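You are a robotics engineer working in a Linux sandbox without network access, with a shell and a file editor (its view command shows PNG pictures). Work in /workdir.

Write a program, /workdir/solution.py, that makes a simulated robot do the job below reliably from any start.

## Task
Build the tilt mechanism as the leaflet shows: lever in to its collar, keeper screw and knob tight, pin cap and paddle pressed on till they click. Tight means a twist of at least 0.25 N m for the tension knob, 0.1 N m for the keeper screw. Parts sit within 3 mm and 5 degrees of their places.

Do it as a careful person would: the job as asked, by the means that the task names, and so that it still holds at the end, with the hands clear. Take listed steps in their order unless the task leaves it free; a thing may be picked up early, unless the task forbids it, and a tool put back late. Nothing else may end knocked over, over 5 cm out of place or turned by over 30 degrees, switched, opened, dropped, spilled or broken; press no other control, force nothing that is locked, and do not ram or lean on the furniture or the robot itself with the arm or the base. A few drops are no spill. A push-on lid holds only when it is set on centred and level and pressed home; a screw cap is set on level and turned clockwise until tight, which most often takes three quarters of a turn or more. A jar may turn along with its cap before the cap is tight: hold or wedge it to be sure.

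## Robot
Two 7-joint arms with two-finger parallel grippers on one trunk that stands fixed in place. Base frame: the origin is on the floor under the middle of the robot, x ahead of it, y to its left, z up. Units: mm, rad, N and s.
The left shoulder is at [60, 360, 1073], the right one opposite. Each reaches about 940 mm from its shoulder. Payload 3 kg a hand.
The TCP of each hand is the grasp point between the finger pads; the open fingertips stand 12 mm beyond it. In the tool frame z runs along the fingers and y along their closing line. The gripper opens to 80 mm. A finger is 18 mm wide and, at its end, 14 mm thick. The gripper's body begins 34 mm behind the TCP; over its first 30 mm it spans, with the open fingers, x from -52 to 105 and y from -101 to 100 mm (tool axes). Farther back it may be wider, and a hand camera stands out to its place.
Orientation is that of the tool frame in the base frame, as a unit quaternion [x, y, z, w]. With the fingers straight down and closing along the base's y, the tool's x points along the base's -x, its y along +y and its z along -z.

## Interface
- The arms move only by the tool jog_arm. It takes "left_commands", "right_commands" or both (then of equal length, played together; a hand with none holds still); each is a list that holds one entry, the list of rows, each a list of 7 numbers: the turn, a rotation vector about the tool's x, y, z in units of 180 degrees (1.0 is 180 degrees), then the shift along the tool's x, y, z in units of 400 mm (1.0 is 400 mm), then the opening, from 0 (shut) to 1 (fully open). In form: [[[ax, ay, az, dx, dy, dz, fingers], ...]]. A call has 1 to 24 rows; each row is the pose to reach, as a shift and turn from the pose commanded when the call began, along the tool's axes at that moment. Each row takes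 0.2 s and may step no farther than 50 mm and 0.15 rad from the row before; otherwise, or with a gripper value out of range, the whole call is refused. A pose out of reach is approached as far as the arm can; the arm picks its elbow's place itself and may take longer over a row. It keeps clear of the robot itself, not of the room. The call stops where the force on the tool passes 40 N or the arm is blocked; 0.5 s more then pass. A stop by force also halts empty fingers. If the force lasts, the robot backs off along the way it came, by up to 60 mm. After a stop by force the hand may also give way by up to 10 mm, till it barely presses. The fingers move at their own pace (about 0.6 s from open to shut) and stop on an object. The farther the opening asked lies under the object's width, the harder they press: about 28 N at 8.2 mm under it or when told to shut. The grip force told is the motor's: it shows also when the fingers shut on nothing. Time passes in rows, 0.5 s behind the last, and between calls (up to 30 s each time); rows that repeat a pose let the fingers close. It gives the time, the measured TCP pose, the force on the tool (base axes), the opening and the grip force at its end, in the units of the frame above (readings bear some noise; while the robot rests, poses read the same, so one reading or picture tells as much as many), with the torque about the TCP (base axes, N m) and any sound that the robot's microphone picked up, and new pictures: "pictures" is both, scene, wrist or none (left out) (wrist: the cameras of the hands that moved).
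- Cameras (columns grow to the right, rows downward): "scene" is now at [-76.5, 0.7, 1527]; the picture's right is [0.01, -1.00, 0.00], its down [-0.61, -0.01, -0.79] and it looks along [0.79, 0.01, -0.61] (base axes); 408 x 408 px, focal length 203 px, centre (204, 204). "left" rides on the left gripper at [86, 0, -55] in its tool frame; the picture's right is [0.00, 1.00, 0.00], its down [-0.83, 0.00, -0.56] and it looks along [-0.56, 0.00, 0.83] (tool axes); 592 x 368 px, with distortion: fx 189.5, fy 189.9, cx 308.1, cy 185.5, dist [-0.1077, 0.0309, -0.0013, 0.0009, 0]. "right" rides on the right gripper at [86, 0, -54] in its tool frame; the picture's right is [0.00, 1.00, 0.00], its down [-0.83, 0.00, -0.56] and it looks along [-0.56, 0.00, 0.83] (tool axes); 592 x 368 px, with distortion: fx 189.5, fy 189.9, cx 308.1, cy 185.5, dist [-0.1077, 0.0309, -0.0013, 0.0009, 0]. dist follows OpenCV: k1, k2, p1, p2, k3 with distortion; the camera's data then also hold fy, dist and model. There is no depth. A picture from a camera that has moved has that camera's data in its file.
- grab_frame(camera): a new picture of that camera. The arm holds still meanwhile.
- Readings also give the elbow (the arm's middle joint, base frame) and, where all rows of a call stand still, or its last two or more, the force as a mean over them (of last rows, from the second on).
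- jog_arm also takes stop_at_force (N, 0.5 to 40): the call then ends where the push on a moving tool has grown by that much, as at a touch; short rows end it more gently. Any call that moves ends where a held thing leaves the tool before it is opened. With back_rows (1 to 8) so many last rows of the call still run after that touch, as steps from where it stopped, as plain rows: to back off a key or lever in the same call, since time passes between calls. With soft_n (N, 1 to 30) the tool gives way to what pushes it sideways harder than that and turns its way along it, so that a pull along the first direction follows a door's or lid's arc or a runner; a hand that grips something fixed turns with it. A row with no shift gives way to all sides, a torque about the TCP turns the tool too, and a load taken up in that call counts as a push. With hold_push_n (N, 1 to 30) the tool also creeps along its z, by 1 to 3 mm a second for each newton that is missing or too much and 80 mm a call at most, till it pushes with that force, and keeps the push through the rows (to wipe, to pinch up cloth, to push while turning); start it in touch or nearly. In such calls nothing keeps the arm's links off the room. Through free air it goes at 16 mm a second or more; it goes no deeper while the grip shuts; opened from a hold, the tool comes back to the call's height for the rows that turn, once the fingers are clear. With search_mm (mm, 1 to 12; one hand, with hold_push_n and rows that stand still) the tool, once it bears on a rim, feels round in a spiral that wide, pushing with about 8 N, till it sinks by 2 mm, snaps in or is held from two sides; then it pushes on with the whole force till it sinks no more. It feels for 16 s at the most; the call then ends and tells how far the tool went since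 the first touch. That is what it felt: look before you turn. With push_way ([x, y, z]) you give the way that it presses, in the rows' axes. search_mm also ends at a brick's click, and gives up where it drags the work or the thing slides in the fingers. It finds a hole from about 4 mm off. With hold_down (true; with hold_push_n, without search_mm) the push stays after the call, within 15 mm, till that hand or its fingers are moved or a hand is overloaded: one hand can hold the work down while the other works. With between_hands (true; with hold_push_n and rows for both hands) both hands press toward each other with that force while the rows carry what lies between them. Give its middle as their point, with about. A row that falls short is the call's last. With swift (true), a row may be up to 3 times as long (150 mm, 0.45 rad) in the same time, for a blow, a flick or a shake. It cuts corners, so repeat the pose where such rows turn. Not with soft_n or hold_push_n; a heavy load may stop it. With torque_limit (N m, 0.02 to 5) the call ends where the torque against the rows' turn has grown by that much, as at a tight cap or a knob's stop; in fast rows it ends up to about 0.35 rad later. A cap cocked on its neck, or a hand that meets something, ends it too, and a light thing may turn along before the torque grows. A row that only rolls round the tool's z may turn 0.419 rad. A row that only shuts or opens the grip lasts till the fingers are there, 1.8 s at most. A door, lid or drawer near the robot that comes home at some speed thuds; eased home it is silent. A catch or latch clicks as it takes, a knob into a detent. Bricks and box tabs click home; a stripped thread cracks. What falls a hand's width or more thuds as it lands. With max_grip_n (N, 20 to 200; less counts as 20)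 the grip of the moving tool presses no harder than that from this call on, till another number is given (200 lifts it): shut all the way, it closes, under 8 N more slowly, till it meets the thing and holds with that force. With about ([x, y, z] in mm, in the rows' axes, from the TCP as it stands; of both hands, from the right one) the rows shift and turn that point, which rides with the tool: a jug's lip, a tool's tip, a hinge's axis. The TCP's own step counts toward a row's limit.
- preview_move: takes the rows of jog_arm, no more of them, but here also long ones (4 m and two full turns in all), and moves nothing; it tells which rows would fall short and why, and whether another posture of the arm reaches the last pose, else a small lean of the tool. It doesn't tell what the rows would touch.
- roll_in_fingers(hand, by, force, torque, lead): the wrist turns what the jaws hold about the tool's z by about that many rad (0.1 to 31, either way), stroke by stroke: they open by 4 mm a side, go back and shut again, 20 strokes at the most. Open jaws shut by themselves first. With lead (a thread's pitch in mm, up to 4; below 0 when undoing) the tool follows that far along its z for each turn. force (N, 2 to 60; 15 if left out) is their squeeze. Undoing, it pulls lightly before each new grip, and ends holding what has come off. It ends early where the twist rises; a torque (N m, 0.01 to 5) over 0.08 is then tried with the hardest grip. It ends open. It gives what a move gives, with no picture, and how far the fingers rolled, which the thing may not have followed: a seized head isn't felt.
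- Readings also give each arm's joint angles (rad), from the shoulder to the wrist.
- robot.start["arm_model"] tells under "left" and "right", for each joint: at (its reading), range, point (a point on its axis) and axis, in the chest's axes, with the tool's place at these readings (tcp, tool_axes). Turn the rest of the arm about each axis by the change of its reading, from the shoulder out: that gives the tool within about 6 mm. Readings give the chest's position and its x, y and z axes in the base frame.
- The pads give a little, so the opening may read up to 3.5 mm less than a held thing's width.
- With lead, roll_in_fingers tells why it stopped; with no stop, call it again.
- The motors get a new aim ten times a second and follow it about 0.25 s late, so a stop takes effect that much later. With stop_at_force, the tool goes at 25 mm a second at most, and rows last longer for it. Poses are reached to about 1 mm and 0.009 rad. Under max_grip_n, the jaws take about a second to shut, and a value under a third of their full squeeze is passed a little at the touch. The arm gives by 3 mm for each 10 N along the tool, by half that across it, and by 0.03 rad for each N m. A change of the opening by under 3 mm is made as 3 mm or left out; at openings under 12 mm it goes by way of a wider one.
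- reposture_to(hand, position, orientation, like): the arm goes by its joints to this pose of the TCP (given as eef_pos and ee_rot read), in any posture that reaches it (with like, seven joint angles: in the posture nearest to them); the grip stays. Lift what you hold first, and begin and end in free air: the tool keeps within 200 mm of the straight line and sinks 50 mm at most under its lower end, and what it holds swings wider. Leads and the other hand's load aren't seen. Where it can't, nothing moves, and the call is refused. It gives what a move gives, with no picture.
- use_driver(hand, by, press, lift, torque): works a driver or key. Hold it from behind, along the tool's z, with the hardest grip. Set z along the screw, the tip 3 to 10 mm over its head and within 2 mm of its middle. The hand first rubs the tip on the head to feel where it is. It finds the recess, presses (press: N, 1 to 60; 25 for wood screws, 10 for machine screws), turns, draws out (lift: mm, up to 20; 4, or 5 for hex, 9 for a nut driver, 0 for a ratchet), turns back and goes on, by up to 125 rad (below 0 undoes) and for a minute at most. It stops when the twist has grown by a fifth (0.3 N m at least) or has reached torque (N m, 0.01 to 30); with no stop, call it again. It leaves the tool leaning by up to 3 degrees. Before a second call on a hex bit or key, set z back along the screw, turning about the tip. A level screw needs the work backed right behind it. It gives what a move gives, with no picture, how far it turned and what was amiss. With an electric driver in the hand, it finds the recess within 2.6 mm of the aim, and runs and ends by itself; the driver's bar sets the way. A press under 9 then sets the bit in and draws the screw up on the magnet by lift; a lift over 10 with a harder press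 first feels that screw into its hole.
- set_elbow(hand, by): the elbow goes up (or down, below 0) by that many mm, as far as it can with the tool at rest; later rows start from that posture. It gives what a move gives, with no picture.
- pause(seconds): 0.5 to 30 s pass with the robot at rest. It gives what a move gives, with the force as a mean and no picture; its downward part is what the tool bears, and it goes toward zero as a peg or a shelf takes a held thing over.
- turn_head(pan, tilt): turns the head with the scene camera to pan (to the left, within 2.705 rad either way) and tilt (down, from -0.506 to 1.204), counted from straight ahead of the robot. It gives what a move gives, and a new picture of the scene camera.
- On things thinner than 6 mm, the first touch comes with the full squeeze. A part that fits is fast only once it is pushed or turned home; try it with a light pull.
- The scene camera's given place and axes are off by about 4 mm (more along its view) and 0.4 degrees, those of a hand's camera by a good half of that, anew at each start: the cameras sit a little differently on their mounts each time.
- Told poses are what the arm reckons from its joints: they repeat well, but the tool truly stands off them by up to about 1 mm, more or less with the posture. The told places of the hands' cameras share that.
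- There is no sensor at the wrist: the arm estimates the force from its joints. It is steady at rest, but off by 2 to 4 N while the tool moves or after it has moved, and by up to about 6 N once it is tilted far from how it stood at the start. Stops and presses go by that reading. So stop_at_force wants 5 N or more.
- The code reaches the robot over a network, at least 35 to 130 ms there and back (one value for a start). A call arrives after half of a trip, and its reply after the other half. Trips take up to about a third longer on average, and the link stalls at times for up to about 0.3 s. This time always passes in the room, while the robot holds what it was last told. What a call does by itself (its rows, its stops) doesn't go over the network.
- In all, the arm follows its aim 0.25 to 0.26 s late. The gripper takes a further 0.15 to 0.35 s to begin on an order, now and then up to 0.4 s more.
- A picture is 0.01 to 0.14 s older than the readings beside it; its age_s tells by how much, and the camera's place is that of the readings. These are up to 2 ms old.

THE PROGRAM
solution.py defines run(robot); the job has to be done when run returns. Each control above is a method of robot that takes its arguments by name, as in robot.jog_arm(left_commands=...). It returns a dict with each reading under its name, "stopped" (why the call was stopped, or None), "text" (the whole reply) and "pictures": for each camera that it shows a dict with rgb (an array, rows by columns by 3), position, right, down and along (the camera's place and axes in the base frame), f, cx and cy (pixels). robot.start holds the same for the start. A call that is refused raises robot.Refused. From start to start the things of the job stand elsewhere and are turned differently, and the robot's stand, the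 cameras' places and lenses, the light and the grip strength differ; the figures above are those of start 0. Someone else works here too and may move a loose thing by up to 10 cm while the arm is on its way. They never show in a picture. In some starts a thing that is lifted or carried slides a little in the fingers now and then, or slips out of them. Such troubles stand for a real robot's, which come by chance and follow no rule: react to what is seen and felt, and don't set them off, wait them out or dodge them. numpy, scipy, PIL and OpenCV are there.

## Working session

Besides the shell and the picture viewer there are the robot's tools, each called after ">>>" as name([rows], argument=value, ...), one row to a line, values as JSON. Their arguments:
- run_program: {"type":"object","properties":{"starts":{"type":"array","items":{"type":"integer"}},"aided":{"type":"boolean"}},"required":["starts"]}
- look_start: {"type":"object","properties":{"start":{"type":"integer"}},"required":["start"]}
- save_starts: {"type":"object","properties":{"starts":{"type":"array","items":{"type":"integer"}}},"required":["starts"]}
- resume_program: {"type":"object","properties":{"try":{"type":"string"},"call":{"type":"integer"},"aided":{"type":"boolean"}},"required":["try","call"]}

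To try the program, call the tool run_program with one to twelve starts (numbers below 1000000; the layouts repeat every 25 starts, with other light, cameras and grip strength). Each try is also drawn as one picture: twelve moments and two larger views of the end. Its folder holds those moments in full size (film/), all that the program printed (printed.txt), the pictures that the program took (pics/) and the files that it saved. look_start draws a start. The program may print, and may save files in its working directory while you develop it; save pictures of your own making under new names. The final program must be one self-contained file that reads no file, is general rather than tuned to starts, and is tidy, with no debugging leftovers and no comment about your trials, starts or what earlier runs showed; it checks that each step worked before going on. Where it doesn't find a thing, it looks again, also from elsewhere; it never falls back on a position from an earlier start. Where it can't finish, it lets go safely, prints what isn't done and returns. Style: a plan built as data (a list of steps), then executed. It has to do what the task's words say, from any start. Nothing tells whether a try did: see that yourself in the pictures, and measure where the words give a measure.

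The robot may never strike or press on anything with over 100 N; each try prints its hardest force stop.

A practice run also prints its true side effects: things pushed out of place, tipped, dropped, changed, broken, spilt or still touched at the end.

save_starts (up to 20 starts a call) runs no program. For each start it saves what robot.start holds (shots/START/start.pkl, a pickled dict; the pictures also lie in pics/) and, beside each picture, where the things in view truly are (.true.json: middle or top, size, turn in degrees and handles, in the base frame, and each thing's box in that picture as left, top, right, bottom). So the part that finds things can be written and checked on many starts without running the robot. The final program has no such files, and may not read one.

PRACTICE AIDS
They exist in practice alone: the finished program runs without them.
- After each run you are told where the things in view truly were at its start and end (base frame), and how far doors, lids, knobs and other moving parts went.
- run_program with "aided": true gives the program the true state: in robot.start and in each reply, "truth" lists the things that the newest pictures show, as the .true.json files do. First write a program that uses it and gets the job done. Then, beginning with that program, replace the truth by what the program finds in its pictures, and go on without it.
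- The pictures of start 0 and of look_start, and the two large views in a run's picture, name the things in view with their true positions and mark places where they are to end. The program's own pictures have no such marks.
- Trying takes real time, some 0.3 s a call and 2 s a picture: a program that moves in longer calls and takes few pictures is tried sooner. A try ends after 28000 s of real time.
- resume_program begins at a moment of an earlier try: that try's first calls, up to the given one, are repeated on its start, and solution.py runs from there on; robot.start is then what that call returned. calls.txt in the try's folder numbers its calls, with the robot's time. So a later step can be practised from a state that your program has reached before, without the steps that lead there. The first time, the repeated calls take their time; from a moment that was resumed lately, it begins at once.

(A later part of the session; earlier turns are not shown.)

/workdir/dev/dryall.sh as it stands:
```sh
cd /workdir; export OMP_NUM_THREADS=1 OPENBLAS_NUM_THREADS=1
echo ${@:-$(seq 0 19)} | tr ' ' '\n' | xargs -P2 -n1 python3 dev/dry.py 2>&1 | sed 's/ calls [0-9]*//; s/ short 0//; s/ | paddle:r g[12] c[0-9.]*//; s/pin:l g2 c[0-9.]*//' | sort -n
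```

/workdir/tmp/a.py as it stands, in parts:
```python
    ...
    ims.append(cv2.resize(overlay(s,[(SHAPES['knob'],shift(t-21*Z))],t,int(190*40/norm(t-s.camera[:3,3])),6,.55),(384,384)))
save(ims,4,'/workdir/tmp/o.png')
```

>>> run_program(starts=[20,21,22,23,24,100,101,102,103,104,105,117])

```text
start 20: the program ran to its end; ended at 722 s after 348 calls; force stops 0; side effects: none; picture: runs/061_start20/film.png
truly, at the start (base frame, mm): mechanism plate middle [813.0, 128.0, 790.0], turned -96.0 degrees; rubber stop middle [837.0, 477.0, 756.0], turned 70.0 degrees; rocker housing middle [676.0, 305.0, 787.0], turned 106.0 degrees; pivot pin middle [626.0, 421.0, 763.0], turned -180.0 degrees; tension spring middle [838.0, 323.0, 769.0], turned 62.0 degrees; spring sleeve middle [791.0, 535.0, 767.0], turned -158.0 degrees; spring washer middle [755.0, 425.0, 758.0], turned -90.0 degrees; height lever middle [621.0, -90.0, 763.0], turned -180.0 degrees; lever keeper middle [835.0, -302.0, 769.0], turned 50.0 degrees; short gas lift middle [682.0, -140.0, 777.0], turned 0.0 degrees; pin cap middle [778.0, -309.0, 757.0], turned 138.0 degrees; tension knob middle [568.0, 527.0, 765.0], turned 91.0 degrees; keeper screw middle [582.0, -314.0, 748.0], turned 142.0 degrees; height paddle middle [763.0, -149.0, 757.0], turned 96.0 degrees; cross screwdriver middle [835.0, -150.0, 764.0], turned -90.0 degrees; mechanism parts board middle [760.0, 100.0, 757.0], turned -90.0 degrees
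truly, at the end (base frame, mm): mechanism plate middle [705.0, 155.0, 790.0], turned -100.0 degrees; rocker housing middle [719.0, 153.0, 808.0], turned -100.0 degrees; pivot pin middle [627.0, 407.0, 766.0], turned 150.0 degrees; tension spring middle [838.0, 323.0, 769.0], turned 62.0 degrees; spring sleeve middle [791.0, 535.0, 767.0], turned -158.0 degrees; spring washer middle [738.0, 444.0, 766.0], turned -121.0 degrees; height lever middle [621.0, -90.0, 763.0], turned 180.0 degrees; lever keeper middle [835.0, -302.0, 769.0], turned 50.0 degrees; short gas lift middle [681.0, -140.0, 777.0], turned 0.0 degrees; pin cap middle [778.0, -309.0, 757.0], turned 138.0 degrees; tension knob middle [568.0, 527.0, 765.0], turned 91.0 degrees; keeper screw middle [582.0, -314.0, 748.0], turned 141.0 degrees; height paddle middle [763.0, -149.0, 757.0], turned 88.0 degrees
find the parts
bring the plate within reach of both hands
  trouble: the left hand did not get through: stopped in row 9 (left hand): the held thing left the tool; the commanded pose is now the measured one
bring the plate within reach of both hands
calibrate the hand cameras on the plate
set the rubber stop on its peg
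lower the housing between the cheeks
push the pivot pin through
  trouble: there is no way to take the pin
push the pivot pin through
  trouble: there is no way to take the pin
push the pivot pin through
  trouble: there is no way to take the pin
push the pivot pin through
  trouble: there is no way to take the pin
push the pivot pin through
  trouble: there is no way to take the pin
push the pivot pin through
  trouble: there is no way to take the pin
push the pivot pin through
  trouble: there is no way to take the pin
Not done: push the pivot pin through; press the pin cap on; set the spring over the stud; set the sleeve over the spring; lay the washer on the spring; screw the tension knob on tight; push the lever in to its collar; set the keeper over the lever; set the keeper screw in its hole; tighten the keeper screw; put the screwdriver back; press the paddle on; stand the gas lift in the socket; take the hands away

start 21: the program ran to its end; ended at 1576 s after 689 calls; force stops 0; side effects: none; picture: runs/061_start21/film.png
truly, at the start (base frame, mm): mechanism plate middle [790.0, 40.0, 790.0], turned -90.0 degrees; rubber stop middle [668.0, 332.0, 756.0], turned -118.0 degrees; rocker housing middle [868.0, 362.0, 787.0], turned -44.0 degrees; pivot pin middle [626.0, 321.0, 763.0], turned -180.0 degrees; tension spring middle [872.0, 181.0, 769.0], turned -84.0 degrees; spring sleeve middle [616.0, 426.0, 767.0], turned 170.0 degrees; spring washer middle [755.0, 325.0, 758.0], turned -90.0 degrees; height lever middle [621.0, -190.0, 763.0], turned -180.0 degrees; lever keeper middle [838.0, -392.0, 769.0], turned -11.0 degrees; short gas lift middle [682.0, -240.0, 777.0], turned 0.0 degrees; pin cap middle [662.0, -91.0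, 757.0], turned -103.0 degrees; tension knob middle [743.0, 466.0, 765.0], turned 4.0 degrees; keeper screw middle [658.0, -411.0, 753.0], turned -35.0 degrees; height paddle middle [763.0, -249.0, 757.0], turned 96.0 degrees
truly, at the end (base frame, mm): mechanism plate middle [704.0, 54.0, 790.0], turned -100.0 degrees; rocker housing middle [719.0, 51.0, 808.0], turned -100.0 degrees; pivot pin middle [711.0, 55.0, 791.0], turned 170.0 degrees; tension spring middle [768.0, 41.0, 794.0], turned -126.0 degrees; spring sleeve middle [769.0, 41.0, 792.0], turned -82.0 degrees; spring washer middle [768.0, 43.0, 816.0], turned -116.0 degrees; height lever middle [647.0, -5.0, 799.0], turned -6.0 degrees; lever keeper middle [638.0, 20.0, 808.0], turned -101.0 degrees; short gas lift middle [685.0, 57.0, 921.0], turned -25.0 degrees; pin cap middle [703.0, 12.0, 791.0], turned -10.0 degrees; tension knob middle [768.0, 42.0, 840.0], turned -56.0 degrees; keeper screw middle [622.0, 23.0, 804.0], turned 139.0 degrees; height paddle middle [624.0, -130.0, 797.0], turned 3.0 degrees
find the parts
bring the plate within reach of both hands
calibrate the hand cameras on the plate
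set the rubber stop on its peg
lower the housing between the cheeks
push the pivot pin through
press the pin cap on
set the spring over the stud
set the sleeve over the spring
lay the washer on the spring
screw the tension knob on tight
push the lever in to its collar
set the keeper over the lever
set the keeper screw in its hole
tighten the keeper screw
put the screwdriver back
press the paddle on
stand the gas lift in the socket
take the hands away
The tilt mechanism is built.

start 22: the program ran to its end; ended at 1629 s after 696 calls; force stops 0; side effects: none; picture: runs/061_start22/film.png
truly, at the start (base frame, mm): mechanism plate middle [805.0, 116.0, 790.0], turned -89.0 degrees; rubber stop middle [871.0, 257.0, 756.0], turned 136.0 degrees; rocker housing middle [678.0, 281.0, 787.0], turned -92.0 degrees; pivot pin middle [626.0, 371.0, 763.0], turned -180.0 degrees; tension spring middle [798.0, 303.0, 769.0], turned -115.0 degrees; spring sleeve middle [570.0, 477.0, 764.0], turned -20.0 degrees; spring washer middle [755.0, 375.0, 758.0], turned -90.0 degrees; height lever middle [621.0, -140.0, 763.0], turned -180.0 degrees; lever keeper middle [762.0, -264.0, 769.0], turned 104.0 degrees; short gas lift middle [682.0, -190.0, 777.0], turned 0.0 degrees; pin cap middle [767.0, -350.0, 757.0], turned -163.0 degrees; tension knob middle [796.0, 467.0, 770.0], turned 17.0 degrees; keeper screw middle [666.0, -413.0, 744.0], turned -52.0 degrees; height paddle middle [763.0, -199.0, 757.0], turned 95.0 degrees; cross screwdriver middle [835.0, -200.0, 764.0], turned -90.0 degrees; mechanism parts board middle [760.0, 50.0, 757.0], turned -90.0 degrees
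truly, at the end (base frame, mm): mechanism plate middle [705.0, 103.0, 790.0], turned -101.0 degrees; rocker housing middle [719.0, 100.0, 808.0], turned -101.0 degrees; pivot pin middle [711.0, 103.0, 791.0], turned -10.0 degrees; tension spring middle [768.0, 91.0, 794.0], turned -125.0 degrees; spring sleeve middle [769.0, 92.0, 792.0], turned 123.0 degrees; spring washer middle [768.0, 90.0, 816.0], turned -144.0 degrees; height lever middle [648.0, 44.0, 799.0], turned 166.0 degrees; lever keeper middle [639.0, 69.0, 808.0], turned -102.0 degrees; short gas lift middle [685.0, 107.0, 921.0], turned -18.0 degrees; pin cap middle [703.0, 60.0, 791.0], turned -11.0 degrees; tension knob middle [769.0, 91.0, 840.0], turned -39.0 degrees; keeper screw middle [623.0, 72.0, 804.0], turned 9.0 degrees; height paddle middle [625.0, -81.0, 797.0], turned 1.0 degrees
find the parts
bring the plate within reach of both hands
calibrate the hand cameras on the plate
set the rubber stop on its peg
lower the housing between the cheeks
push the pivot pin through
press the pin cap on
  trouble: the cap is no longer where it was
press the pin cap on
set the spring over the stud
set the sleeve over the spring
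  trouble: the sleeve is no longer where it was
set the sleeve over the spring
lay the washer on the spring
screw the tension knob on tight
push the lever in to its collar
set the keeper over the lever
set the keeper screw in its hole
tighten the keeper screw
put the screwdriver back
press the paddle on
stand the gas lift in the socket
take the hands away
The tilt mechanism is built.

start 23: the program ran to its end; ended at 1479 s after 663 calls; force stops 0; side effects: none; picture: runs/061_start23/film.png
truly, at the start (base frame, mm): mechanism plate middle [840.0, 90.0, 790.0], turned -90.0 degrees; rubber stop middle [815.0, 331.0, 756.0], turned -91.0 degrees; rocker housing middle [745.0, 250.0, 787.0], turned -90.0 degrees; pivot pin middle [676.0, 371.0, 763.0], turned -180.0 degrees; tension spring middle [734.0, 322.0, 769.0], turned 94.0 degrees; spring sleeve middle [741.0, 495.0, 767.0], turned 175.0 degrees; spring washer middle [805.0, 375.0, 758.0], turned -90.0 degrees; height lever middle [671.0, -140.0, 763.0], turned -180.0 degrees; lever keeper middle [747.0, -355.0, 769.0], turned -90.0 degrees; short gas lift middle [732.0, -190.0, 777.0], turned 1.0 degrees; pin cap middle [750.0, -319.0, 757.0], turned -55.0 degrees; tension knob middle [839.0, 444.0, 770.0], turned 142.0 degrees; keeper screw middle [704.0, -385.0, 753.0], turned 48.0 degrees; height paddle middle [813.0, -199.0, 757.0], turned 93.0 degrees; cross screwdriver middle [885.0, -200.0, 764.0], turned -90.0 degrees
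truly, at the end (base frame, mm): mechanism plate middle [749.0, 120.0, 790.0], turned -97.0 degrees; rocker housing middle [764.0, 118.0, 808.0], turned -96.0 degrees; tension spring middle [813.0, 113.0, 794.0], turned 43.0 degrees; spring sleeve middle [812.0, 112.0, 792.0], turned 138.0 degrees; spring washer middle [814.0, 112.0, 816.0], turned -157.0 degrees; height lever middle [696.0, 57.0, 799.0], turned 170.0 degrees; lever keeper middle [686.0, 82.0, 808.0], turned -96.0 degrees; short gas lift middle [738.0, -192.0, 777.0], turned -1.0 degrees; pin cap middle [750.0, 77.0, 791.0], turned 173.0 degrees; tension knob middle [814.0, 112.0, 840.0], turned -152.0 degrees; keeper screw middle [669.0, 83.0, 810.0], turned -169.0 degrees; height paddle middle [820.0, -202.0, 757.0], turned 86.0 degrees
find the parts
bring the plate within reach of both hands
calibrate the hand cameras on the plate
set the rubber stop on its peg
lower the housing between the cheeks
push the pivot pin through
press the pin cap on
set the spring over the stud
set the sleeve over the spring
lay the washer on the spring
screw the tension knob on tight
push the lever in to its collar
set the keeper over the lever
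set the keeper screw in its hole
tighten the keeper screw
  trouble: there is no way to take the screwdriver
tighten the keeper screw
  trouble: there is no way to take the screwdriver
tighten the keeper screw
  trouble: there is no way to take the screwdriver
tighten the keeper screw
  trouble: there is no way to take the screwdriver
tighten the keeper screw
  trouble: there is no way to take the screwdriver
tighten the keeper screw
  trouble: there is no way to take the screwdriver
tighten the keeper screw
  trouble: there is no way to take the screwdriver
Not done: tighten the keeper screw; put the screwdriver back; press the paddle on; stand the gas lift in the socket; take the hands away

start 24: the program ran to its end; ended at 1658 s after 699 calls; force stops 0; side effects: none; picture: runs/061_start24/film.png
truly, at the start (base frame, mm): mechanism plate middle [797.0, 41.0, 790.0], turned -89.0 degrees; rubber stop middle [815.0, 198.0, 756.0], turned -36.0 degrees; rocker housing middle [698.0, 200.0, 787.0], turned 100.0 degrees; pivot pin middle [628.0, 320.0, 763.0], turned -179.0 degrees; tension spring middle [852.0, 276.0, 769.0], turned -12.0 degrees; spring sleeve middle [572.0, 426.0, 764.0], turned -51.0 degrees; spring washer middle [758.0, 326.0, 758.0], turned -89.0 degrees; height lever middle [631.0, -191.0, 763.0], turned -179.0 degrees; lever keeper middle [762.0, -327.0, 769.0], turned -164.0 degrees; short gas lift middle [693.0, -240.0, 777.0], turned 1.0 degrees; pin cap middle [769.0, -135.0, 757.0], turned -177.0 degrees; tension knob middle [766.0, 468.0, 765.0], turned 103.0 degrees; keeper screw middle [693.0, -440.0, 753.0], turned -118.0 degrees; height paddle middle [774.0, -248.0, 757.0], turned 95.0 degrees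; cross screwdriver middle [846.0, -248.0, 764.0], turned -89.0 degrees; mechanism parts board middle [767.0, 1.0, 757.0], turned -89.0 degrees
truly, at the end (base frame, mm): mechanism plate middle [713.0, 54.0, 790.0], turned -99.0 degrees; rocker housing middle [728.0, 52.0, 808.0], turned -99.0 degrees; pivot pin middle [720.0, 54.0, 791.0], turned 171.0 degrees; tension spring middle [777.0, 43.0, 794.0], turned -38.0 degrees; spring sleeve middle [778.0, 45.0, 792.0], turned 103.0 degrees; spring washer middle [777.0, 43.0, 816.0], turned -100.0 degrees; height lever middle [658.0, -7.0, 799.0], turned 167.0 degrees; lever keeper middle [649.0, 18.0, 808.0], turned -100.0 degrees; short gas lift middle [694.0, 58.0, 921.0], turned -24.0 degrees; pin cap middle [713.0, 11.0, 791.0], turned 171.0 degrees; tension knob middle [778.0, 44.0, 840.0], turned 54.0 degrees; keeper screw middle [632.0, 21.0, 804.0], turned 165.0 degrees; height paddle middle [638.0, -132.0, 797.0], turned -1.0 degrees
find the parts
bring the plate within reach of both hands
calibrate the hand cameras on the plate
set the rubber stop on its peg
lower the housing between the cheeks
push the pivot pin through
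press the pin cap on
set the spring over the stud
set the sleeve over the spring
lay the washer on the spring
screw the tension knob on tight
push the lever in to its collar
set the keeper over the lever
set the keeper screw in its hole
tighten the keeper screw
put the screwdriver back
press the paddle on
stand the gas lift in the socket
take the hands away
The tilt mechanism is built.

start 100: the program ran to its end; ended at 2373 s after 1118 calls; force stops 0; side effects: none; picture: runs/061_start100/film.png
truly, at the start (base frame, mm): mechanism plate middle [790.0, 40.0, 790.0], turned -90.0 degrees; rubber stop middle [793.0, 190.0, 756.0], turned -55.0 degrees; rocker housing middle [883.0, 233.0, 787.0], turned 175.0 degrees; pivot pin middle [626.0, 321.0, 763.0], turned -180.0 degrees; tension spring middle [742.0, 238.0, 769.0], turned -172.0 degrees; spring sleeve middle [668.0, 465.0, 764.0], turned -113.0 degrees; spring washer middle [755.0, 325.0, 758.0], turned -90.0 degrees; height lever middle [621.0, -190.0, 763.0], turned -180.0 degrees; lever keeper middle [678.0, -375.0, 769.0], turned 100.0 degrees; short gas lift middle [682.0, -240.0, 777.0], turned 0.0 degrees; pin cap middle [793.0, -341.0, 757.0], turned -54.0 degrees; tension knob middle [799.0, 399.0, 770.0], turned 126.0 degrees; keeper screw middle [626.0, -462.0, 744.0], turned 16.0 degrees; height paddle middle [763.0, -249.0, 757.0], turned 97.0 degrees; cross screwdriver middle [835.0, -250.0, 764.0], turned -90.0 degrees
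truly, at the end (base frame, mm): mechanism plate middle [708.0, 53.0, 790.0], turned -100.0 degrees; rocker housing middle [722.0, 50.0, 808.0], turned -100.0 degrees; pivot pin middle [714.0, 54.0, 791.0], turned -10.0 degrees; tension spring middle [771.0, 41.0, 794.0], turned 168.0 degrees; spring sleeve middle [772.0, 41.0, 792.0], turned 29.0 degrees; spring washer middle [772.0, 42.0, 816.0], turned -145.0 degrees; height lever middle [651.0, -6.0, 799.0], turned 158.0 degrees; lever keeper middle [643.0, 19.0, 808.0], turned -100.0 degrees; short gas lift middle [681.0, -240.0, 777.0], turned 0.0 degrees; pin cap middle [706.0, 10.0, 791.0], turned 170.0 degrees; tension knob middle [772.0, 42.0, 840.0], turned 53.0 degrees; height paddle middle [763.0, -249.0, 757.0], turned 89.0 degrees
find the parts
bring the plate within reach of both hands
calibrate the hand cameras on the plate
set the rubber stop on its peg
  trouble: the left hand did not get hold of the stop
set the rubber stop on its peg
lower the housing between the cheeks
push the pivot pin through
press the pin cap on
set the spring over the stud
set the sleeve over the spring
lay the washer on the spring
screw the tension knob on tight
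push the lever in to its collar
set the keeper over the lever
set the keeper screw in its hole
  trouble: the right hand did not get through: stopped in row 5 (right hand): the held thing left the tool; the commanded pose is now the measured one
set the keeper screw in its hole
  trouble: the screw is not to be found
set the keeper screw in its hole
  trouble: the screw is not to be found
set the keeper screw in its hole
  trouble: the screw is not to be found
set the keeper screw in its hole
  trouble: the screw is not to be found
set the keeper screw in its hole
  trouble: the screw is not to be found
set the keeper screw in its hole
  trouble: the screw is not to be found
Not done: set the keeper screw in its hole; tighten the keeper screw; put the screwdriver back; press the paddle on; stand the gas lift in the socket; take the hands away

start 101: the program ran to its end; ended at 1424 s after 605 calls; force stops 0; side effects: none; picture: runs/061_start101/film.png
truly, at the start (base frame, mm): mechanism plate middle [787.0, 156.0, 790.0], turned -91.0 degrees; rubber stop middle [672.0, 409.0, 756.0], turned 87.0 degrees; rocker housing middle [745.0, 308.0, 787.0], turned -94.0 degrees; pivot pin middle [628.0, 440.0, 763.0], turned 179.0 degrees; tension spring middle [833.0, 404.0, 769.0], turned -6.0 degrees; spring sleeve middle [731.0, 504.0, 767.0], turned -91.0 degrees; spring washer middle [757.0, 442.0, 758.0], turned -91.0 degrees; height lever middle [614.0, -71.0, 763.0], turned 179.0 degrees; lever keeper middle [735.0, -237.0, 769.0], turned -179.0 degrees; short gas lift middle [674.0, -122.0, 777.0], turned -1.0 degrees; pin cap middle [697.0, -251.0, 757.0], turned -127.0 degrees; tension knob middle [573.0, 552.0, 765.0], turned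 -74.0 degrees; keeper screw middle [664.0, -312.0, 753.0], turned 12.0 degrees; height paddle middle [755.0, -132.0, 757.0], turned 93.0 degrees; cross screwdriver middle [827.0, -135.0, 764.0], turned -91.0 degrees
truly, at the end (base frame, mm): mechanism plate middle [704.0, 172.0, 790.0], turned -101.0 degrees; rocker housing middle [718.0, 169.0, 808.0], turned -101.0 degrees; tension spring middle [767.0, 160.0, 794.0], turned -46.0 degrees; spring sleeve middle [767.0, 159.0, 792.0], turned -12.0 degrees; spring washer middle [768.0, 159.0, 816.0], turned -118.0 degrees; height lever middle [645.0, 113.0, 799.0], turned -7.0 degrees; lever keeper middle [637.0, 138.0, 808.0], turned -103.0 degrees; short gas lift middle [684.0, 175.0, 921.0], turned 4.0 degrees; pin cap middle [702.0, 130.0, 791.0], turned -11.0 degrees; tension knob middle [767.0, 159.0, 840.0], turned -139.0 degrees; keeper screw middle [621.0, 142.0, 804.0], turned 126.0 degrees; height paddle middle [621.0, -11.0, 797.0], turned 107.0 degrees
find the parts
bring the plate within reach of both hands
calibrate the hand cameras on the plate
set the rubber stop on its peg
lower the housing between the cheeks
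push the pivot pin through
press the pin cap on
set the spring over the stud
set the sleeve over the spring
lay the washer on the spring
screw the tension knob on tight
push the lever in to its collar
set the keeper over the lever
set the keeper screw in its hole
tighten the keeper screw
put the screwdriver back
press the paddle on
stand the gas lift in the socket
take the hands away
The tilt mechanism is built.

start 102: the program ran to its end; ended at 673 s after 338 calls; force stops 0; side effects: none; picture: runs/061_start102/film.png
truly, at the start (base frame, mm): mechanism plate middle [798.0, 141.0, 790.0], turned -89.0 degrees; rubber stop middle [837.0, 315.0, 756.0], turned -48.0 degrees; rocker housing middle [701.0, 299.0, 787.0], turned -89.0 degrees; pivot pin middle [630.0, 419.0, 763.0], turned -179.0 degrees; tension spring middle [845.0, 413.0, 769.0], turned -106.0 degrees; spring sleeve middle [703.0, 543.0, 767.0], turned -46.0 degrees; spring washer middle [759.0, 425.0, 758.0], turned -89.0 degrees; height lever middle [632.0, -92.0, 763.0], turned -179.0 degrees; lever keeper middle [740.0, 9.0, 769.0], turned -149.0 degrees; short gas lift middle [694.0, -141.0, 777.0], turned 1.0 degrees; pin cap middle [732.0, -282.0, 757.0], turned 96.0 degrees; tension knob middle [788.0, 497.0, 770.0], turned -55.0 degrees; keeper screw middle [614.0, -334.0, 753.0], turned 26.0 degrees; height paddle middle [775.0, -149.0, 757.0], turned 95.0 degrees; cross screwdriver middle [847.0, -149.0, 764.0], turned -89.0 degrees; mechanism parts board middle [769.0, 100.0, 757.0], turned -89.0 degrees
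truly, at the end (base frame, mm): mechanism plate middle [713.0, 153.0, 790.0], turned -99.0 degrees; rocker housing middle [729.0, 152.0, 808.0], turned -99.0 degrees; pivot pin middle [719.0, 154.0, 791.0], turned -9.0 degrees; tension spring middle [810.0, 270.0, 766.0], turned -165.0 degrees; spring sleeve middle [703.0, 543.0, 767.0], turned -46.0 degrees; spring washer middle [759.0, 425.0, 758.0], turned -89.0 degrees; height lever middle [632.0, -92.0, 763.0], turned -179.0 degrees; lever keeper middle [740.0, 9.0, 769.0], turned -149.0 degrees; short gas lift middle [693.0, -141.0, 777.0], turned 1.0 degrees; pin cap middle [712.0, 110.0, 791.0], turned -9.0 degrees; tension knob middle [788.0, 497.0, 770.0], turned -55.0 degrees; height paddle middle [775.0, -149.0, 757.0], turned 89.0 degrees
find the parts
bring the plate within reach of both hands
calibrate the hand cameras on the plate
set the rubber stop on its peg
lower the housing between the cheeks
push the pivot pin through
press the pin cap on
set the spring over the stud
  trouble: the left hand did not get through: stopped in row 9 (left hand): the held thing left the tool; the commanded pose is now the measured one
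set the spring over the stud
  trouble: the left hand did not get through: stopped in row 4 (left hand): the held thing left the tool; the commanded pose is now the measured one
set the spring over the stud
  trouble: the left hand did not get hold of the spring
set the spring over the stud
  trouble: the left hand did not get hold of the spring
set the spring over the stud
  trouble: the left hand did not get hold of the spring
set the spring over the stud
  trouble: the left hand did not get hold of the spring
set the spring over the stud
  trouble: the left hand did not get hold of the spring
Not done: set the spring over the stud; set the sleeve over the spring; lay the washer on the spring; screw the tension knob on tight; push the lever in to its collar; set the keeper over the lever; set the keeper screw in its hole; tighten the keeper screw; put the screwdriver back; press the paddle on; stand the gas lift in the socket; take the hands away

start 103: the program ran to its end; ended at 1710 s after 707 calls; force stops 0; side effects: none; picture: runs/061_start103/film.png
truly, at the start (base frame, mm): mechanism plate middle [778.0, 61.0, 790.0], turned 86.0 degrees; rubber stop middle [829.0, 363.0, 756.0], turned 136.0 degrees; rocker housing middle [701.0, 205.0, 787.0], turned -91.0 degrees; pivot pin middle [634.0, 327.0, 763.0], turned 179.0 degrees; tension spring middle [823.0, 274.0, 769.0], turned -175.0 degrees; spring sleeve middle [854.0, 440.0, 767.0], turned 24.0 degrees; spring washer middle [763.0, 328.0, 758.0], turned -91.0 degrees; height lever middle [619.0, -184.0, 763.0], turned 179.0 degrees; lever keeper middle [721.0, -398.0, 769.0], turned -110.0 degrees; short gas lift middle [679.0, -235.0, 777.0], turned -1.0 degrees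; pin cap middle [750.0, -346.0, 757.0], turned -91.0 degrees; tension knob middle [617.0, 430.0, 770.0], turned -41.0 degrees; keeper screw middle [552.0, -212.0, 744.0], turned -31.0 degrees; height paddle middle [760.0, -246.0, 757.0], turned 92.0 degrees; cross screwdriver middle [832.0, -248.0, 764.0], turned -91.0 degrees; mechanism parts board middle [762.0, 3.0, 757.0], turned -91.0 degrees
truly, at the end (base frame, mm): mechanism plate middle [709.0, 55.0, 790.0], turned -102.0 degrees; rocker housing middle [723.0, 52.0, 808.0], turned -102.0 degrees; pivot pin middle [715.0, 55.0, 791.0], turned 168.0 degrees; tension spring middle [771.0, 42.0, 794.0], turned 158.0 degrees; spring sleeve middle [772.0, 42.0, 792.0], turned 153.0 degrees; spring washer middle [772.0, 42.0, 816.0], turned -123.0 degrees; height lever middle [649.0, -2.0, 799.0], turned -8.0 degrees; lever keeper middle [642.0, 23.0, 808.0], turned -104.0 degrees; short gas lift middle [689.0, 60.0, 921.0], turned -26.0 degrees; pin cap middle [706.0, 12.0, 791.0], turned -12.0 degrees; tension knob middle [772.0, 42.0, 840.0], turned -57.0 degrees; keeper screw middle [626.0, 27.0, 804.0], turned -43.0 degrees; height paddle middle [623.0, -126.0, 797.0], turned -9.0 degrees
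find the parts
bring the plate within reach of both hands
calibrate the hand cameras on the plate
set the rubber stop on its peg
lower the housing between the cheeks
push the pivot pin through
  trouble: the left hand did not get hold of the knob
push the pivot pin through
press the pin cap on
set the spring over the stud
set the sleeve over the spring
  trouble: the left hand did not get through: stopped in row 10 (left hand): the held thing left the tool; the commanded pose is now the measured one
set the sleeve over the spring
lay the washer on the spring
screw the tension knob on tight
push the lever in to its collar
set the keeper over the lever
set the keeper screw in its hole
tighten the keeper screw
put the screwdriver back
press the paddle on
stand the gas lift in the socket
take the hands away
The tilt mechanism is built.

start 104: the program ran to its end; ended at 1807 s after 793 calls; force stops 0; side effects: none; picture: runs/061_start104/film.png
truly, at the start (base frame, mm): mechanism plate middle [797.0, 143.0, 790.0], turned -89.0 degrees; rubber stop middle [677.0, 261.0, 756.0], turned -46.0 degrees; rocker housing middle [711.0, 320.0, 787.0], turned -89.0 degrees; pivot pin middle [627.0, 421.0, 763.0], turned -179.0 degrees; tension spring middle [823.0, 278.0, 769.0], turned -116.0 degrees; spring sleeve middle [801.0, 515.0, 767.0], turned -76.0 degrees; spring washer middle [756.0, 427.0, 758.0], turned -89.0 degrees; height lever middle [632.0, -90.0, 763.0], turned -179.0 degrees; lever keeper middle [713.0, -304.0, 769.0], turned -89.0 degrees; short gas lift middle [695.0, -139.0, 777.0], turned 1.0 degrees; pin cap middle [815.0, -296.0, 757.0], turned 156.0 degrees; tension knob middle [601.0, 508.0, 770.0], turned -87.0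 degrees; keeper screw middle [776.0, -359.0, 748.0], turned -107.0 degrees; height paddle middle [776.0, -146.0, 757.0], turned 95.0 degrees; mechanism parts board middle [768.0, 103.0, 757.0], turned -89.0 degrees; cross screwdriver middle [848.0, -146.0, 764.0], turned -89.0 degrees
truly, at the end (base frame, mm): mechanism plate middle [712.0, 152.0, 790.0], turned -100.0 degrees; rocker housing middle [726.0, 150.0, 808.0], turned -100.0 degrees; tension spring middle [776.0, 141.0, 794.0], turned -50.0 degrees; spring sleeve middle [776.0, 140.0, 792.0], turned 64.0 degrees; spring washer middle [776.0, 141.0, 816.0], turned -103.0 degrees; height lever middle [656.0, 92.0, 799.0], turned -6.0 degrees; lever keeper middle [647.0, 117.0, 808.0], turned -102.0 degrees; short gas lift middle [692.0, 156.0, 921.0], turned -3.0 degrees; pin cap middle [711.0, 109.0, 791.0], turned -9.0 degrees; tension knob middle [776.0, 141.0, 840.0], turned 10.0 degrees; keeper screw middle [631.0, 120.0, 804.0], turned -69.0 degrees; height paddle middle [635.0, -33.0, 797.0], turned 156.0 degrees
find the parts
bring the plate within reach of both hands
  trouble: the left hand did not get through: stopped in row 11 (left hand): the held thing left the tool; the commanded pose is now the measured one
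bring the plate within reach of both hands
calibrate the hand cameras on the plate
set the rubber stop on its peg
lower the housing between the cheeks
push the pivot pin through
press the pin cap on
set the spring over the stud
set the sleeve over the spring
lay the washer on the spring
screw the tension knob on tight
  trouble: the left hand did not get through: stopped in row 17 (left hand): the held thing left the tool; the commanded pose is now the measured one
screw the tension knob on tight
push the lever in to its collar
  trouble: the lever does not go in
push the lever in to its collar
  trouble: the right hand did not get through: stopped in row 3 (right hand): the held thing left the tool; the commanded pose is now the measured one
push the lever in to its collar
set the keeper over the lever
set the keeper screw in its hole
  trouble: the right hand did not get through: stopped in row 12 (right hand): the held thing left the tool; the commanded pose is now the measured one
set the keeper screw in its hole
tighten the keeper screw
put the screwdriver back
press the paddle on
stand the gas lift in the socket
take the hands away
The tilt mechanism is built.

start 105: the program ran to its end; ended at 2334 s after 1100 calls; force stops 0; side effects: none; picture: runs/061_start105/film.png
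truly, at the start (base frame, mm): mechanism plate middle [801.0, 56.0, 790.0], turned 90.0 degrees; rubber stop middle [872.0, 332.0, 756.0], turned 140.0 degrees; rocker housing middle [704.0, 193.0, 787.0], turned -91.0 degrees; pivot pin middle [636.0, 315.0, 763.0], turned 179.0 degrees; tension spring middle [890.0, 245.0, 769.0], turned -18.0 degrees; spring sleeve middle [611.0, 455.0, 764.0], turned -32.0 degrees; spring washer middle [765.0, 317.0, 758.0], turned -91.0 degrees; height lever middle [625.0, -196.0, 763.0], turned 179.0 degrees; lever keeper middle [737.0, -393.0, 769.0], turned -27.0 degrees; short gas lift middle [686.0, -247.0, 777.0], turned 0.0 degrees; pin cap middle [780.0, -404.0, 757.0], turned -160.0 degrees; tension knob middle [764.0, 434.0, 770.0], turned -114.0 degrees; keeper screw middle [617.0, -352.0, 753.0], turned 146.0 degrees; height paddle middle [767.0, -257.0, 757.0], turned 94.0 degrees; cross screwdriver middle [839.0, -259.0, 764.0], turned -91.0 degrees; mechanism parts board middle [767.0, -8.0, 757.0], turned -91.0 degrees
truly, at the end (base frame, mm): mechanism plate middle [712.0, 42.0, 790.0], turned -101.0 degrees; rocker housing middle [728.0, 38.0, 808.0], turned -101.0 degrees; tension spring middle [777.0, 29.0, 794.0], turned -60.0 degrees; spring sleeve middle [777.0, 29.0, 792.0], turned 102.0 degrees; spring washer middle [776.0, 30.0, 816.0], turned -161.0 degrees; height lever middle [654.0, -17.0, 799.0], turned 165.0 degrees; lever keeper middle [646.0, 8.0, 808.0], turned -102.0 degrees; short gas lift middle [685.0, -247.0, 777.0], turned -1.0 degrees; pin cap middle [710.0, -1.0, 791.0], turned -11.0 degrees; tension knob middle [776.0, 29.0, 840.0], turned 177.0 degrees; height paddle middle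 [729.0, -280.0, 785.0], turned 85.0 degrees
find the parts
bring the plate within reach of both hands
calibrate the hand cameras on the plate
set the rubber stop on its peg
lower the housing between the cheeks
push the pivot pin through
press the pin cap on
set the spring over the stud
  trouble: the left hand did not get through: stopped in row 6 (left hand): the held thing left the tool; the commanded pose is now the measured one
set the spring over the stud
set the sleeve over the spring
lay the washer on the spring
screw the tension knob on tight
push the lever in to its collar
set the keeper over the lever
set the keeper screw in its hole
tighten the keeper screw
put the screwdriver back
press the paddle on
  trouble: the right hand did not get through: stopped in row 8 (right hand): the held thing left the tool; the commanded pose is now the measured one
press the paddle on
  trouble: the paddle is not to be found
press the paddle on
  trouble: the paddle is not to be found
press the paddle on
  trouble: the paddle is not to be found
press the paddle on
  trouble: the paddle is not to be found
press the paddle on
  trouble: the paddle is not to be found
press the paddle on
  trouble: the paddle is not to be found
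Not done: press the paddle on; stand the gas lift in the socket; take the hands away

start 117: the program ran to its end; ended at 1939 s after 819 calls; force stops 0; side effects: none; picture: runs/061_start117/film.png
truly, at the start (base frame, mm): mechanism plate middle [711.0, 31.0, 790.0], turned 81.0 degrees; rubber stop middle [680.0, 279.0, 756.0], turned -88.0 degrees; rocker housing middle [700.0, 190.0, 787.0], turned -91.0 degrees; pivot pin middle [633.0, 312.0, 763.0], turned 179.0 degrees; tension spring middle [820.0, 248.0, 769.0], turned 27.0 degrees; spring sleeve middle [601.0, 448.0, 764.0], turned -129.0 degrees; spring washer middle [762.0, 314.0, 758.0], turned -91.0 degrees; height lever middle [619.0, -198.0, 763.0], turned 179.0 degrees; lever keeper middle [658.0, -377.0, 769.0], turned -98.0 degrees; short gas lift middle [680.0, -249.0, 777.0], turned 0.0 degrees; pin cap middle [859.0, -126.0, 757.0], turned 99.0 degrees; tension knob middle [732.0, 397.0, 770.0], turned -53.0 degrees; keeper screw middle [575.0, -184.0, 748.0], turned 165.0 degrees; height paddle middle [761.0, -260.0, 757.0], turned 87.0 degrees; cross screwdriver middle [833.0, -262.0, 764.0], turned -91.0 degrees; mechanism parts board middle [762.0, -11.0, 757.0], turned -91.0 degrees
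truly, at the end (base frame, mm): mechanism plate middle [706.0, 43.0, 790.0], turned -100.0 degrees; rocker housing middle [721.0, 40.0, 808.0], turned -100.0 degrees; pivot pin middle [713.0, 44.0, 791.0], turned 169.0 degrees; tension spring middle [770.0, 32.0, 794.0], turned 2.0 degrees; spring sleeve middle [770.0, 33.0, 792.0], turned 6.0 degrees; spring washer middle [769.0, 32.0, 816.0], turned -85.0 degrees; height lever middle [649.0, -16.0, 799.0], turned 166.0 degrees; lever keeper middle [640.0, 8.0, 808.0], turned -104.0 degrees; short gas lift middle [686.0, 47.0, 921.0], turned -31.0 degrees; pin cap middle [705.0, 1.0, 791.0], turned -11.0 degrees; tension knob middle [770.0, 32.0, 840.0], turned -116.0 degrees; keeper screw middle [624.0, 12.0, 804.0], turned -50.0 degrees; height paddle middle [626.0, -141.0, 797.0], turned 158.0 degrees
find the parts
bring the plate within reach of both hands
calibrate the hand cameras on the plate
set the rubber stop on its peg
lower the housing between the cheeks
push the pivot pin through
press the pin cap on
set the spring over the stud
set the sleeve over the spring
lay the washer on the spring
screw the tension knob on tight
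push the lever in to its collar
set the keeper over the lever
set the keeper screw in its hole
  trouble: the right hand did not get hold of the screw
set the keeper screw in its hole
  trouble: the screw does not go in
set the keeper screw in its hole
tighten the keeper screw
put the screwdriver back
press the paddle on
stand the gas lift in the socket
take the hands away
The tilt mechanism is built.
```

View /workdir/runs/061_start20/film.png

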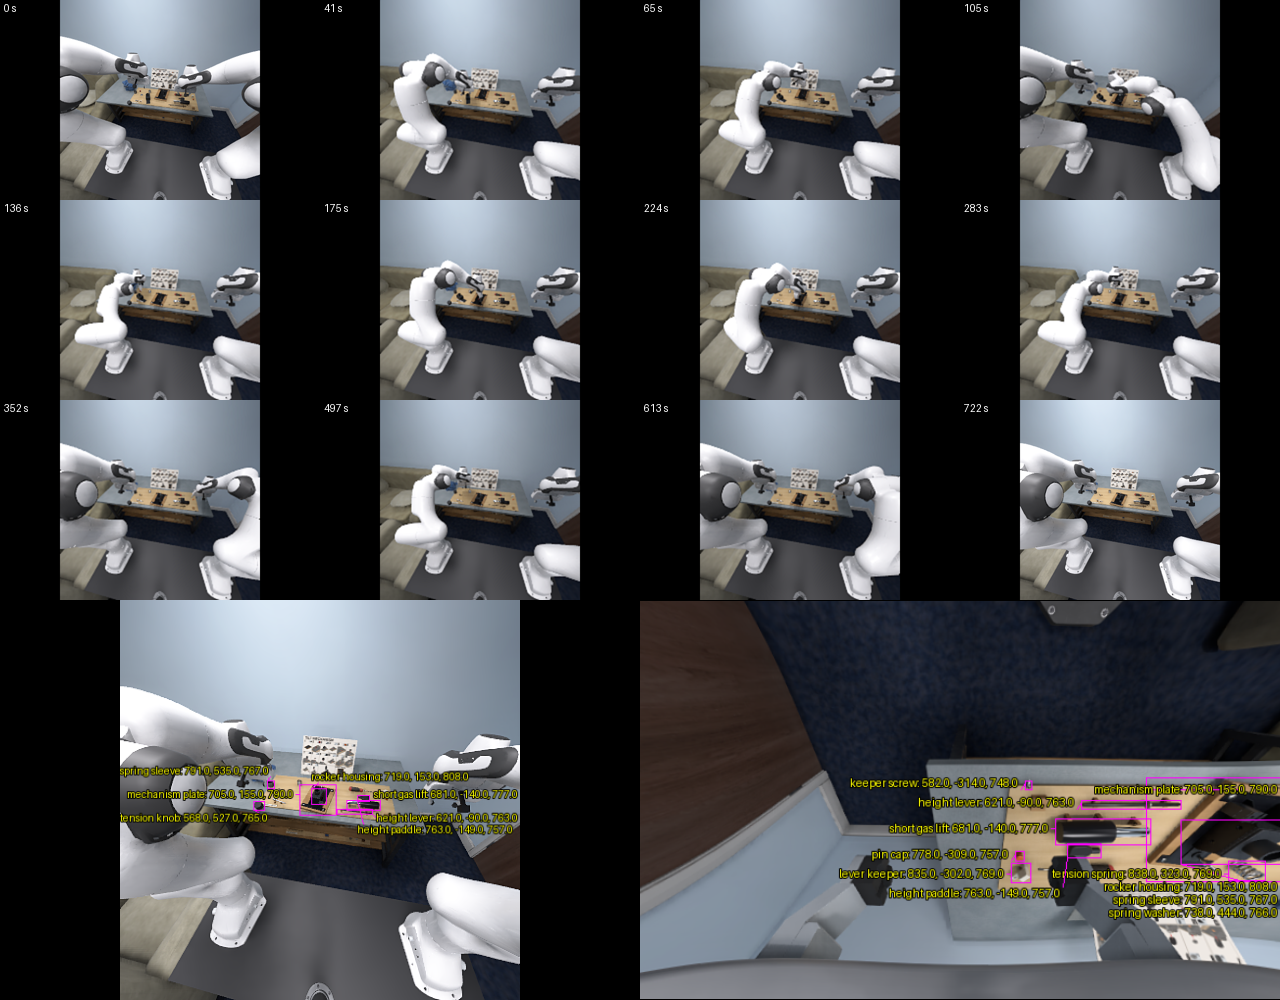

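>>> save_starts(starts=[20,21,22,23,24])

```text
shots/20: start.pkl, pics/000_scene.true.json, pics/000_right.true.json, pics/000_left.true.json
shots/21: start.pkl, pics/000_scene.true.json, pics/000_right.true.json, pics/000_left.true.json
shots/22: start.pkl, pics/000_scene.true.json, pics/000_right.true.json, pics/000_left.true.json
shots/23: start.pkl, pics/000_scene.true.json, pics/000_right.true.json, pics/000_left.true.json
shots/24: start.pkl, pics/000_scene.true.json, pics/000_right.true.json, pics/000_left.true.json
```

```bash
cd /workdir
ls runs/061_start20 runs/061_start20/pics | head -20; head -c 1500 runs/061_start20/calls.txt; cat dev/dry.py
```

```text
runs/061_start20:
calls.txt
film
film.png
pics
printed.txt
solution.py

runs/061_start20/pics:
000_left.json
000_left.png
000_right.json
000_right.png
000_scene.json
000_scene.png
001_left.json
001_left.png
003_left.json
003_left.png
005_left.json
1 0.1 s grab_frame
2 1.9 s jog_arm
3 2.0 s grab_frame
4 3.2 s jog_arm
5 3.3 s grab_frame
6 5.3 s jog_arm
7 5.4 s grab_frame
8 6.8 s jog_arm
9 6.9 s grab_frame
10 8.7 s jog_arm
11 8.8 s grab_frame
12 10.0 s jog_arm
13 10.1 s grab_frame
14 11.4 s jog_arm
15 11.4 s grab_frame
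16 13.4 s jog_arm
17 13.6 s grab_frame
18 14.9 s jog_arm
19 15.0 s grab_frame
20 16.8 s jog_arm
21 41.0 s jog_arm
22 41.0 s grab_frame
23 44.9 s jog_arm
24 45.0 s grab_frame
25 46.9 s jog_arm
26 48.0 s jog_arm
27 48.0 s grab_frame
28 50.7 s jog_arm
29 52.3 s jog_arm
30 53.8 s jog_arm
31 55.4 s jog_arm
32 58.0 s jog_arm
33 59.8 s jog_arm
34 62.9 s jog_arm
35 64.9 s jog_arm
36 64.9 s grab_frame
37 68.0 s jog_arm
38 68.1 s grab_frame
39 69.4 s jog_arm
40 71.3 s jog_arm
41 71.4 s grab_frame
42 74.0 s jog_arm
43 75.4 s jog_arm
44 77.3 s jog_arm
45 78.9 s jog_arm
46 84.1 s jog_arm
47 84.2 s grab_frame
48 87.2 s jog_arm
49 88.8 s jog_arm
50 91.2 s jog_arm
51 92.8 s jog_arm
52 94.2 s jog_arm
53 94.3 s grab_frame
54 97.4 s jog_arm
55 102.4 s jog_arm
56 102.5 s grab_frame
57 105.2 s jog_arm
58 105.3 s grab_frame
59 109.8 s jog_arm
60 109.9 s grab_frame
61 112.2 s jog_arm
62 112.3 s grab_frame
63 116.9 s jog_arm
64 120.2 s jog_arm
65 120.2 s grab_frame
66 123.3 s jog_arm
67 123.4 s grab_frame
68 128.7 s jog_arm
69 128.8 s grab_frame
70 131.3 s jog_arm
71 131.4 s grab_frame
72 134.4 s jog_arm
73 136.5 s jog_arm
74 136.6 s grab_frame
75 139.6 s jog_arm
76 139.7 s grab_frame
77 141.9 s jog_arm
78 144.8 s jog_arm
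79 144.9"""dry run with an ideal robot and ideal sight: python3 dev/dry.py [-v] STARTS"""
exec(open('/workdir/dev/base.py').read())
V='-v' in sys.argv; SEED=int(os.environ.get('SEED',0))
class Mock:
    class Refused(Exception): pass
    def __init__(s,st):
        s.start=pickle.load(open(f'/workdir/shots/{st}/start.pkl','rb')); s.h={n:Hand(s,n) for n in('left','right')}
        s.t=s.n=s.pics=0; s.width={'left':0,'right':0}; s.both=0; s.head=4; s.pushing=0; s.short=0
    def reply(s,stopped=None,text='',**more):
        r={'stopped':stopped,'text':text,'clock':s.t,'pictures':{},**more}; s.n+=1
        for n,h in s.h.items():
            r.update({n+'_eef_pos':h.pose[:3,3],n+'_ee_rot':Rotation.from_matrix(h.pose[:3,:3]).as_quat(),n+'_opening':h.opening,n+'_joint angles':h.joints,n+'_force':[0,0,0],n+'_moment':[0,0,.5*(s.head<-2 and n=='left' and s.pushing)],n+'_grasp_force':0})
        return r
    def jog_arm(s,left_commands=None,right_commands=None,**o):
        stopped=None; text=''
        for n,c in (('left',left_commands),('right',right_commands)):
            if not c: continue
            h=s.h[n]; base=last=h.pose; assert 1<=len(c[0])<=24; rows=c[0]
            if o.get('stop_at_force')==5 and h.opening<1: rows=rows[:5]; stopped='row %d touch'%len(rows)
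            for k,row in enumerate(rows):
                row=np.array(row); p=base@twist(np.r_[row[3:6]*400,row[:3]*180])
                if n=='left' and o.get('stop_at_force')==5 and 28<h.opening<30 and s.B.left.held==DRIVER and p[2,3]-180<(screw_top(s.B)[2,3]+s.head if norm(p[:2,3]-s.B.pose('screw')[:2,3])<20 else 749): stopped='row %d touch'%(k+1); break
                d=inv(last)@p; rv=rotvec(d)
                k3=3 if o.get('swift') else 1; assert norm(d[:3,3])<=50.01*k3 and norm(rv)<=8.59*k3,(d,rv)
                s.pushing='hold_push_n' in o
                if s.pushing and n=='left' and s.B.left.held==DRIVER and norm(p[:2,3]-s.B.pose('screw')[:2,3])<20: s.head-=rv[2]/360; p[2,3]=screw_top(s.B)[2,3]+s.head+180
                s.t+=max(.2,norm(d[:3,3])/25) if 'stop_at_force' in o else .2
                q,ok=h.arm.solve(p[None],h.joints); h.joints=q[0]; last=base@twist(np.r_[row[3:6]*400,row[:3]*180]); h.pose=p if ok[0] else h.arm.forward(q)[0][0]; s.short+=not ok[0]
                if V and not ok[0]: print('  short',n,p[:3,3].round(),p[:3,2].round(2).tolist(),q[0].round(2).tolist(),round(apart(p,h.pose),1),[f.name for f in __import__('traceback').extract_stack()][3:-3])
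            if row[6]*80>h.opening+1: s.width[n]=s.width[n] if h.opening<1 else 0
            h.opening=max(row[6]*80,s.width[n])
        if left_commands and right_commands:
            s.both+=1; text='heard: snap' if s.both%4==3 else ''
        s.t+=.6; return s.reply(stopped,text)
    def grab_frame(s,camera):
        r=s.reply(); p=dict(s.start['pictures'][camera]); s.pics+=1
        c=s.h[camera].pose@s.h[camera].lens; p.update(position=c[:3,3],right=c[:3,0],down=c[:3,1],along=c[:3,2])
        r['pictures']={camera:p}; return r
    def roll_in_fingers(s,hand,**a):
        h=s.h[hand]; h.pose=h.pose@shift(0,0,7); s.t+=170; return s.reply('the twist rose',**{'fingers rolled':41})
    def reposture_to(s,hand,position,orientation,like):
        h=s.h[hand]; h.pose=rigid(Rotation.from_quat(orientation).as_matrix(),position); h.joints=np.array(like); s.t+=3; return s.reply()
    def use_driver(s,hand,**a):
        h=s.h[hand]; h.pose=h.pose@shift(0,0,8); s.drove=1; s.t+=145; return s.reply('the twist has grown',turned=38)
def fit(shape,pose,*a,**k): return Fit(pose,.7,200)
class Evidence:
    def __init__(s,*a): pass
    def weigh(s,n,f): return f
    def refit(s,n,p): return Fit(p,.7,200)
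    def examine(s,n,p):
        if n=='screw' and -.6<p[2,2]<0: p=shift(*apply(p,SHAPES[n].middle)[:2],float(floor(BOARDPOSE,p[:3,3])))@turn(Z,np.degrees(np.arctan2(p[1,2],p[0,2])))@resting(n,14,0)
        return Fit(p,.7,200)
    def search(s,*a): return []
calibrate=lambda h,s,p=None:p
def survey(b): b.poses['plate']=shift(790-b.poses['plate'][0,3],0,0)@b.poses['plate']
find_tip=lambda s,l:l*Z
open_end=lambda b,s,p:p
collar_end=lambda s,p:p
find_ring=lambda *a:(.3,np.zeros(3))
def dry(st):
    global pick,hand_over,BOARDPOSE
    M=Mock(st); B=M.B=Bench(M); log=[]; t0=time.time()
    B.poses=world(st,SEED); BOARDPOSE=B.board
    for h in B.hands: sethand(M.h[h.name],parked(h)); h.read(M.reply()); h.aim=h.pose
    _pick,_over=pick,hand_over
    def pick(b,m):
        i=PARTS[m.name].grips.index(m.grip) if m.grip in PARTS[m.name].grips else 999
        if V or i>1 or m.cost>6: log.append('%s:%s g%d c%.1f'%(m.name,m.hand.name[0],i,m.cost))
        f=m.hand.fingers
        def fingers(o):
            if o==m.grip.squeeze: M.width[m.hand.name]=m.grip.width
            f(o)
        m.hand.fingers=fingers
        try: _pick(b,m)
        finally: del m.hand.fingers
    def hand_over(b,g,c): M.width[g.other.name]=c[0].width; _over(b,g,c)
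    try:
        for title,action,*a in PLAN[1:]:
            t1,c1=time.time(),M.t
            try: action(B,*a)
            except Trouble as e:
                log.append('FAIL %s: %s'%(title,e)); pickle.dump((B.poses,B.mounted,[(h.pose,h.joints,h.held,h.grip,h.opening) for h in B.hands]),open(f'/workdir/tmp/dryfail{st}.pkl','wb'))
                if V: raise
                break
            if V: print('%-45s sim %4.0f cpu %4.1f'%(title,M.t-c1,time.time()-t1),log); log.clear()
    finally: pick,hand_over=_pick,_over
    print(st,'sim %.0f calls %d pics %d cpu %.0f short %d'%(M.t,M.n,M.pics,time.time()-t0,M.short),' | '.join(log),flush=True)
if __name__=='__main__':
    for st in [int(a) for a in sys.argv[1:] if a!='-v']: dry(st)
```

```bash
cd /workdir && export OMP_NUM_THREADS=1 && sh dev/dryall.sh 20 21 22 23 24; cat > dev/pp.py <<'E'
"""montage of a plain run's pictures: python3 dev/pp.py RUN from to [cols] [scale]"""
import sys,glob,numpy as np,cv2
R=sys.argv[1]; a,b=int(sys.argv[2]),int(sys.argv[3]); cols=int(sys.argv[4]) if len(sys.argv)>4 else 3; sc=float(sys.argv[5]) if len(sys.argv)>5 else .75
fs=sorted([f for f in glob.glob(f'/workdir/runs/{R}/pics/*.png') if 'scene' not in f and a<=int(f.split('/')[-1].split('_')[0])<=b],key=lambda f:int(f.split('/')[-1].split('_')[0]))[:cols*4]
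ims=[]
for f in fs:
    im=cv2.resize(cv2.imread(f)[::-1,::-1][50:],None,fx=sc,fy=sc,interpolation=cv2.INTER_AREA); cv2.putText(im,f.split('/')[-1][:-4],(3,14),0,.5,(0,255,255),1); ims.append(im)
while len(ims)%cols: ims.append(0*ims[0])
cv2.imwrite('/tmp/o.png',np.vstack([np.hstack(ims[i:i+cols]) for i in range(0,len(ims),cols)]))
E
ls runs/061_start20/pics/*.png | sed 's/.*\///; s/.png//' | tr '\n' ' ' | cut -c1-900; python3 dev/pp.py 061_start20 120 140 2 1
```

```text
20 sim 1318 pics 128 cpu 39  | keeper:r g3 c8.4 | screw:r g999 c8.2
21 sim 1305 pics 129 cpu 41 keeper:r g5 c3.7
22 sim 1301 pics 128 cpu 38  | screw:r g999 c6.0
23 sim 804 pics 80 cpu 31 plate:l g2 c0.5 | FAIL tighten the keeper screw: there is no way to take the screwdriver
24 sim 1313 pics 131 cpu 37 
000_left 000_right 000_scene 001_left 003_left 005_left 008_left 010_left 012_right 014_right 017_right 019_right 021_right 026_left 028_left 032_left 044_left 046_left 050_left 058_left 065_left 069_right 072_right 074_right 077_right 081_left 083_left 086_left 088_left 092_left 094_left 098_left 107_left 118_left 120_left 122_left 125_left 129_left 138_left 147_left 150_left 153_left 155_left 157_left 159_left 161_left 164_left 166_left 168_left 170_left 172_left 175_left 177_left 182_left 185_left 187_left 189_left 191_left 194_left 196_left 199_left 201_left 203_left 207_left 210_right 212_right 214_right 217_right 219_right 221_right 223_right 225_right 229_right 231_right 233_right 237_left 241_right 243_right 246_right 250_left 254_right 256_right 258_right 260_right 262_right 264_right 266_right 269_right 271_right 273_right 276_left 278_left 280_left 284_left 286_left 288_left 2
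```

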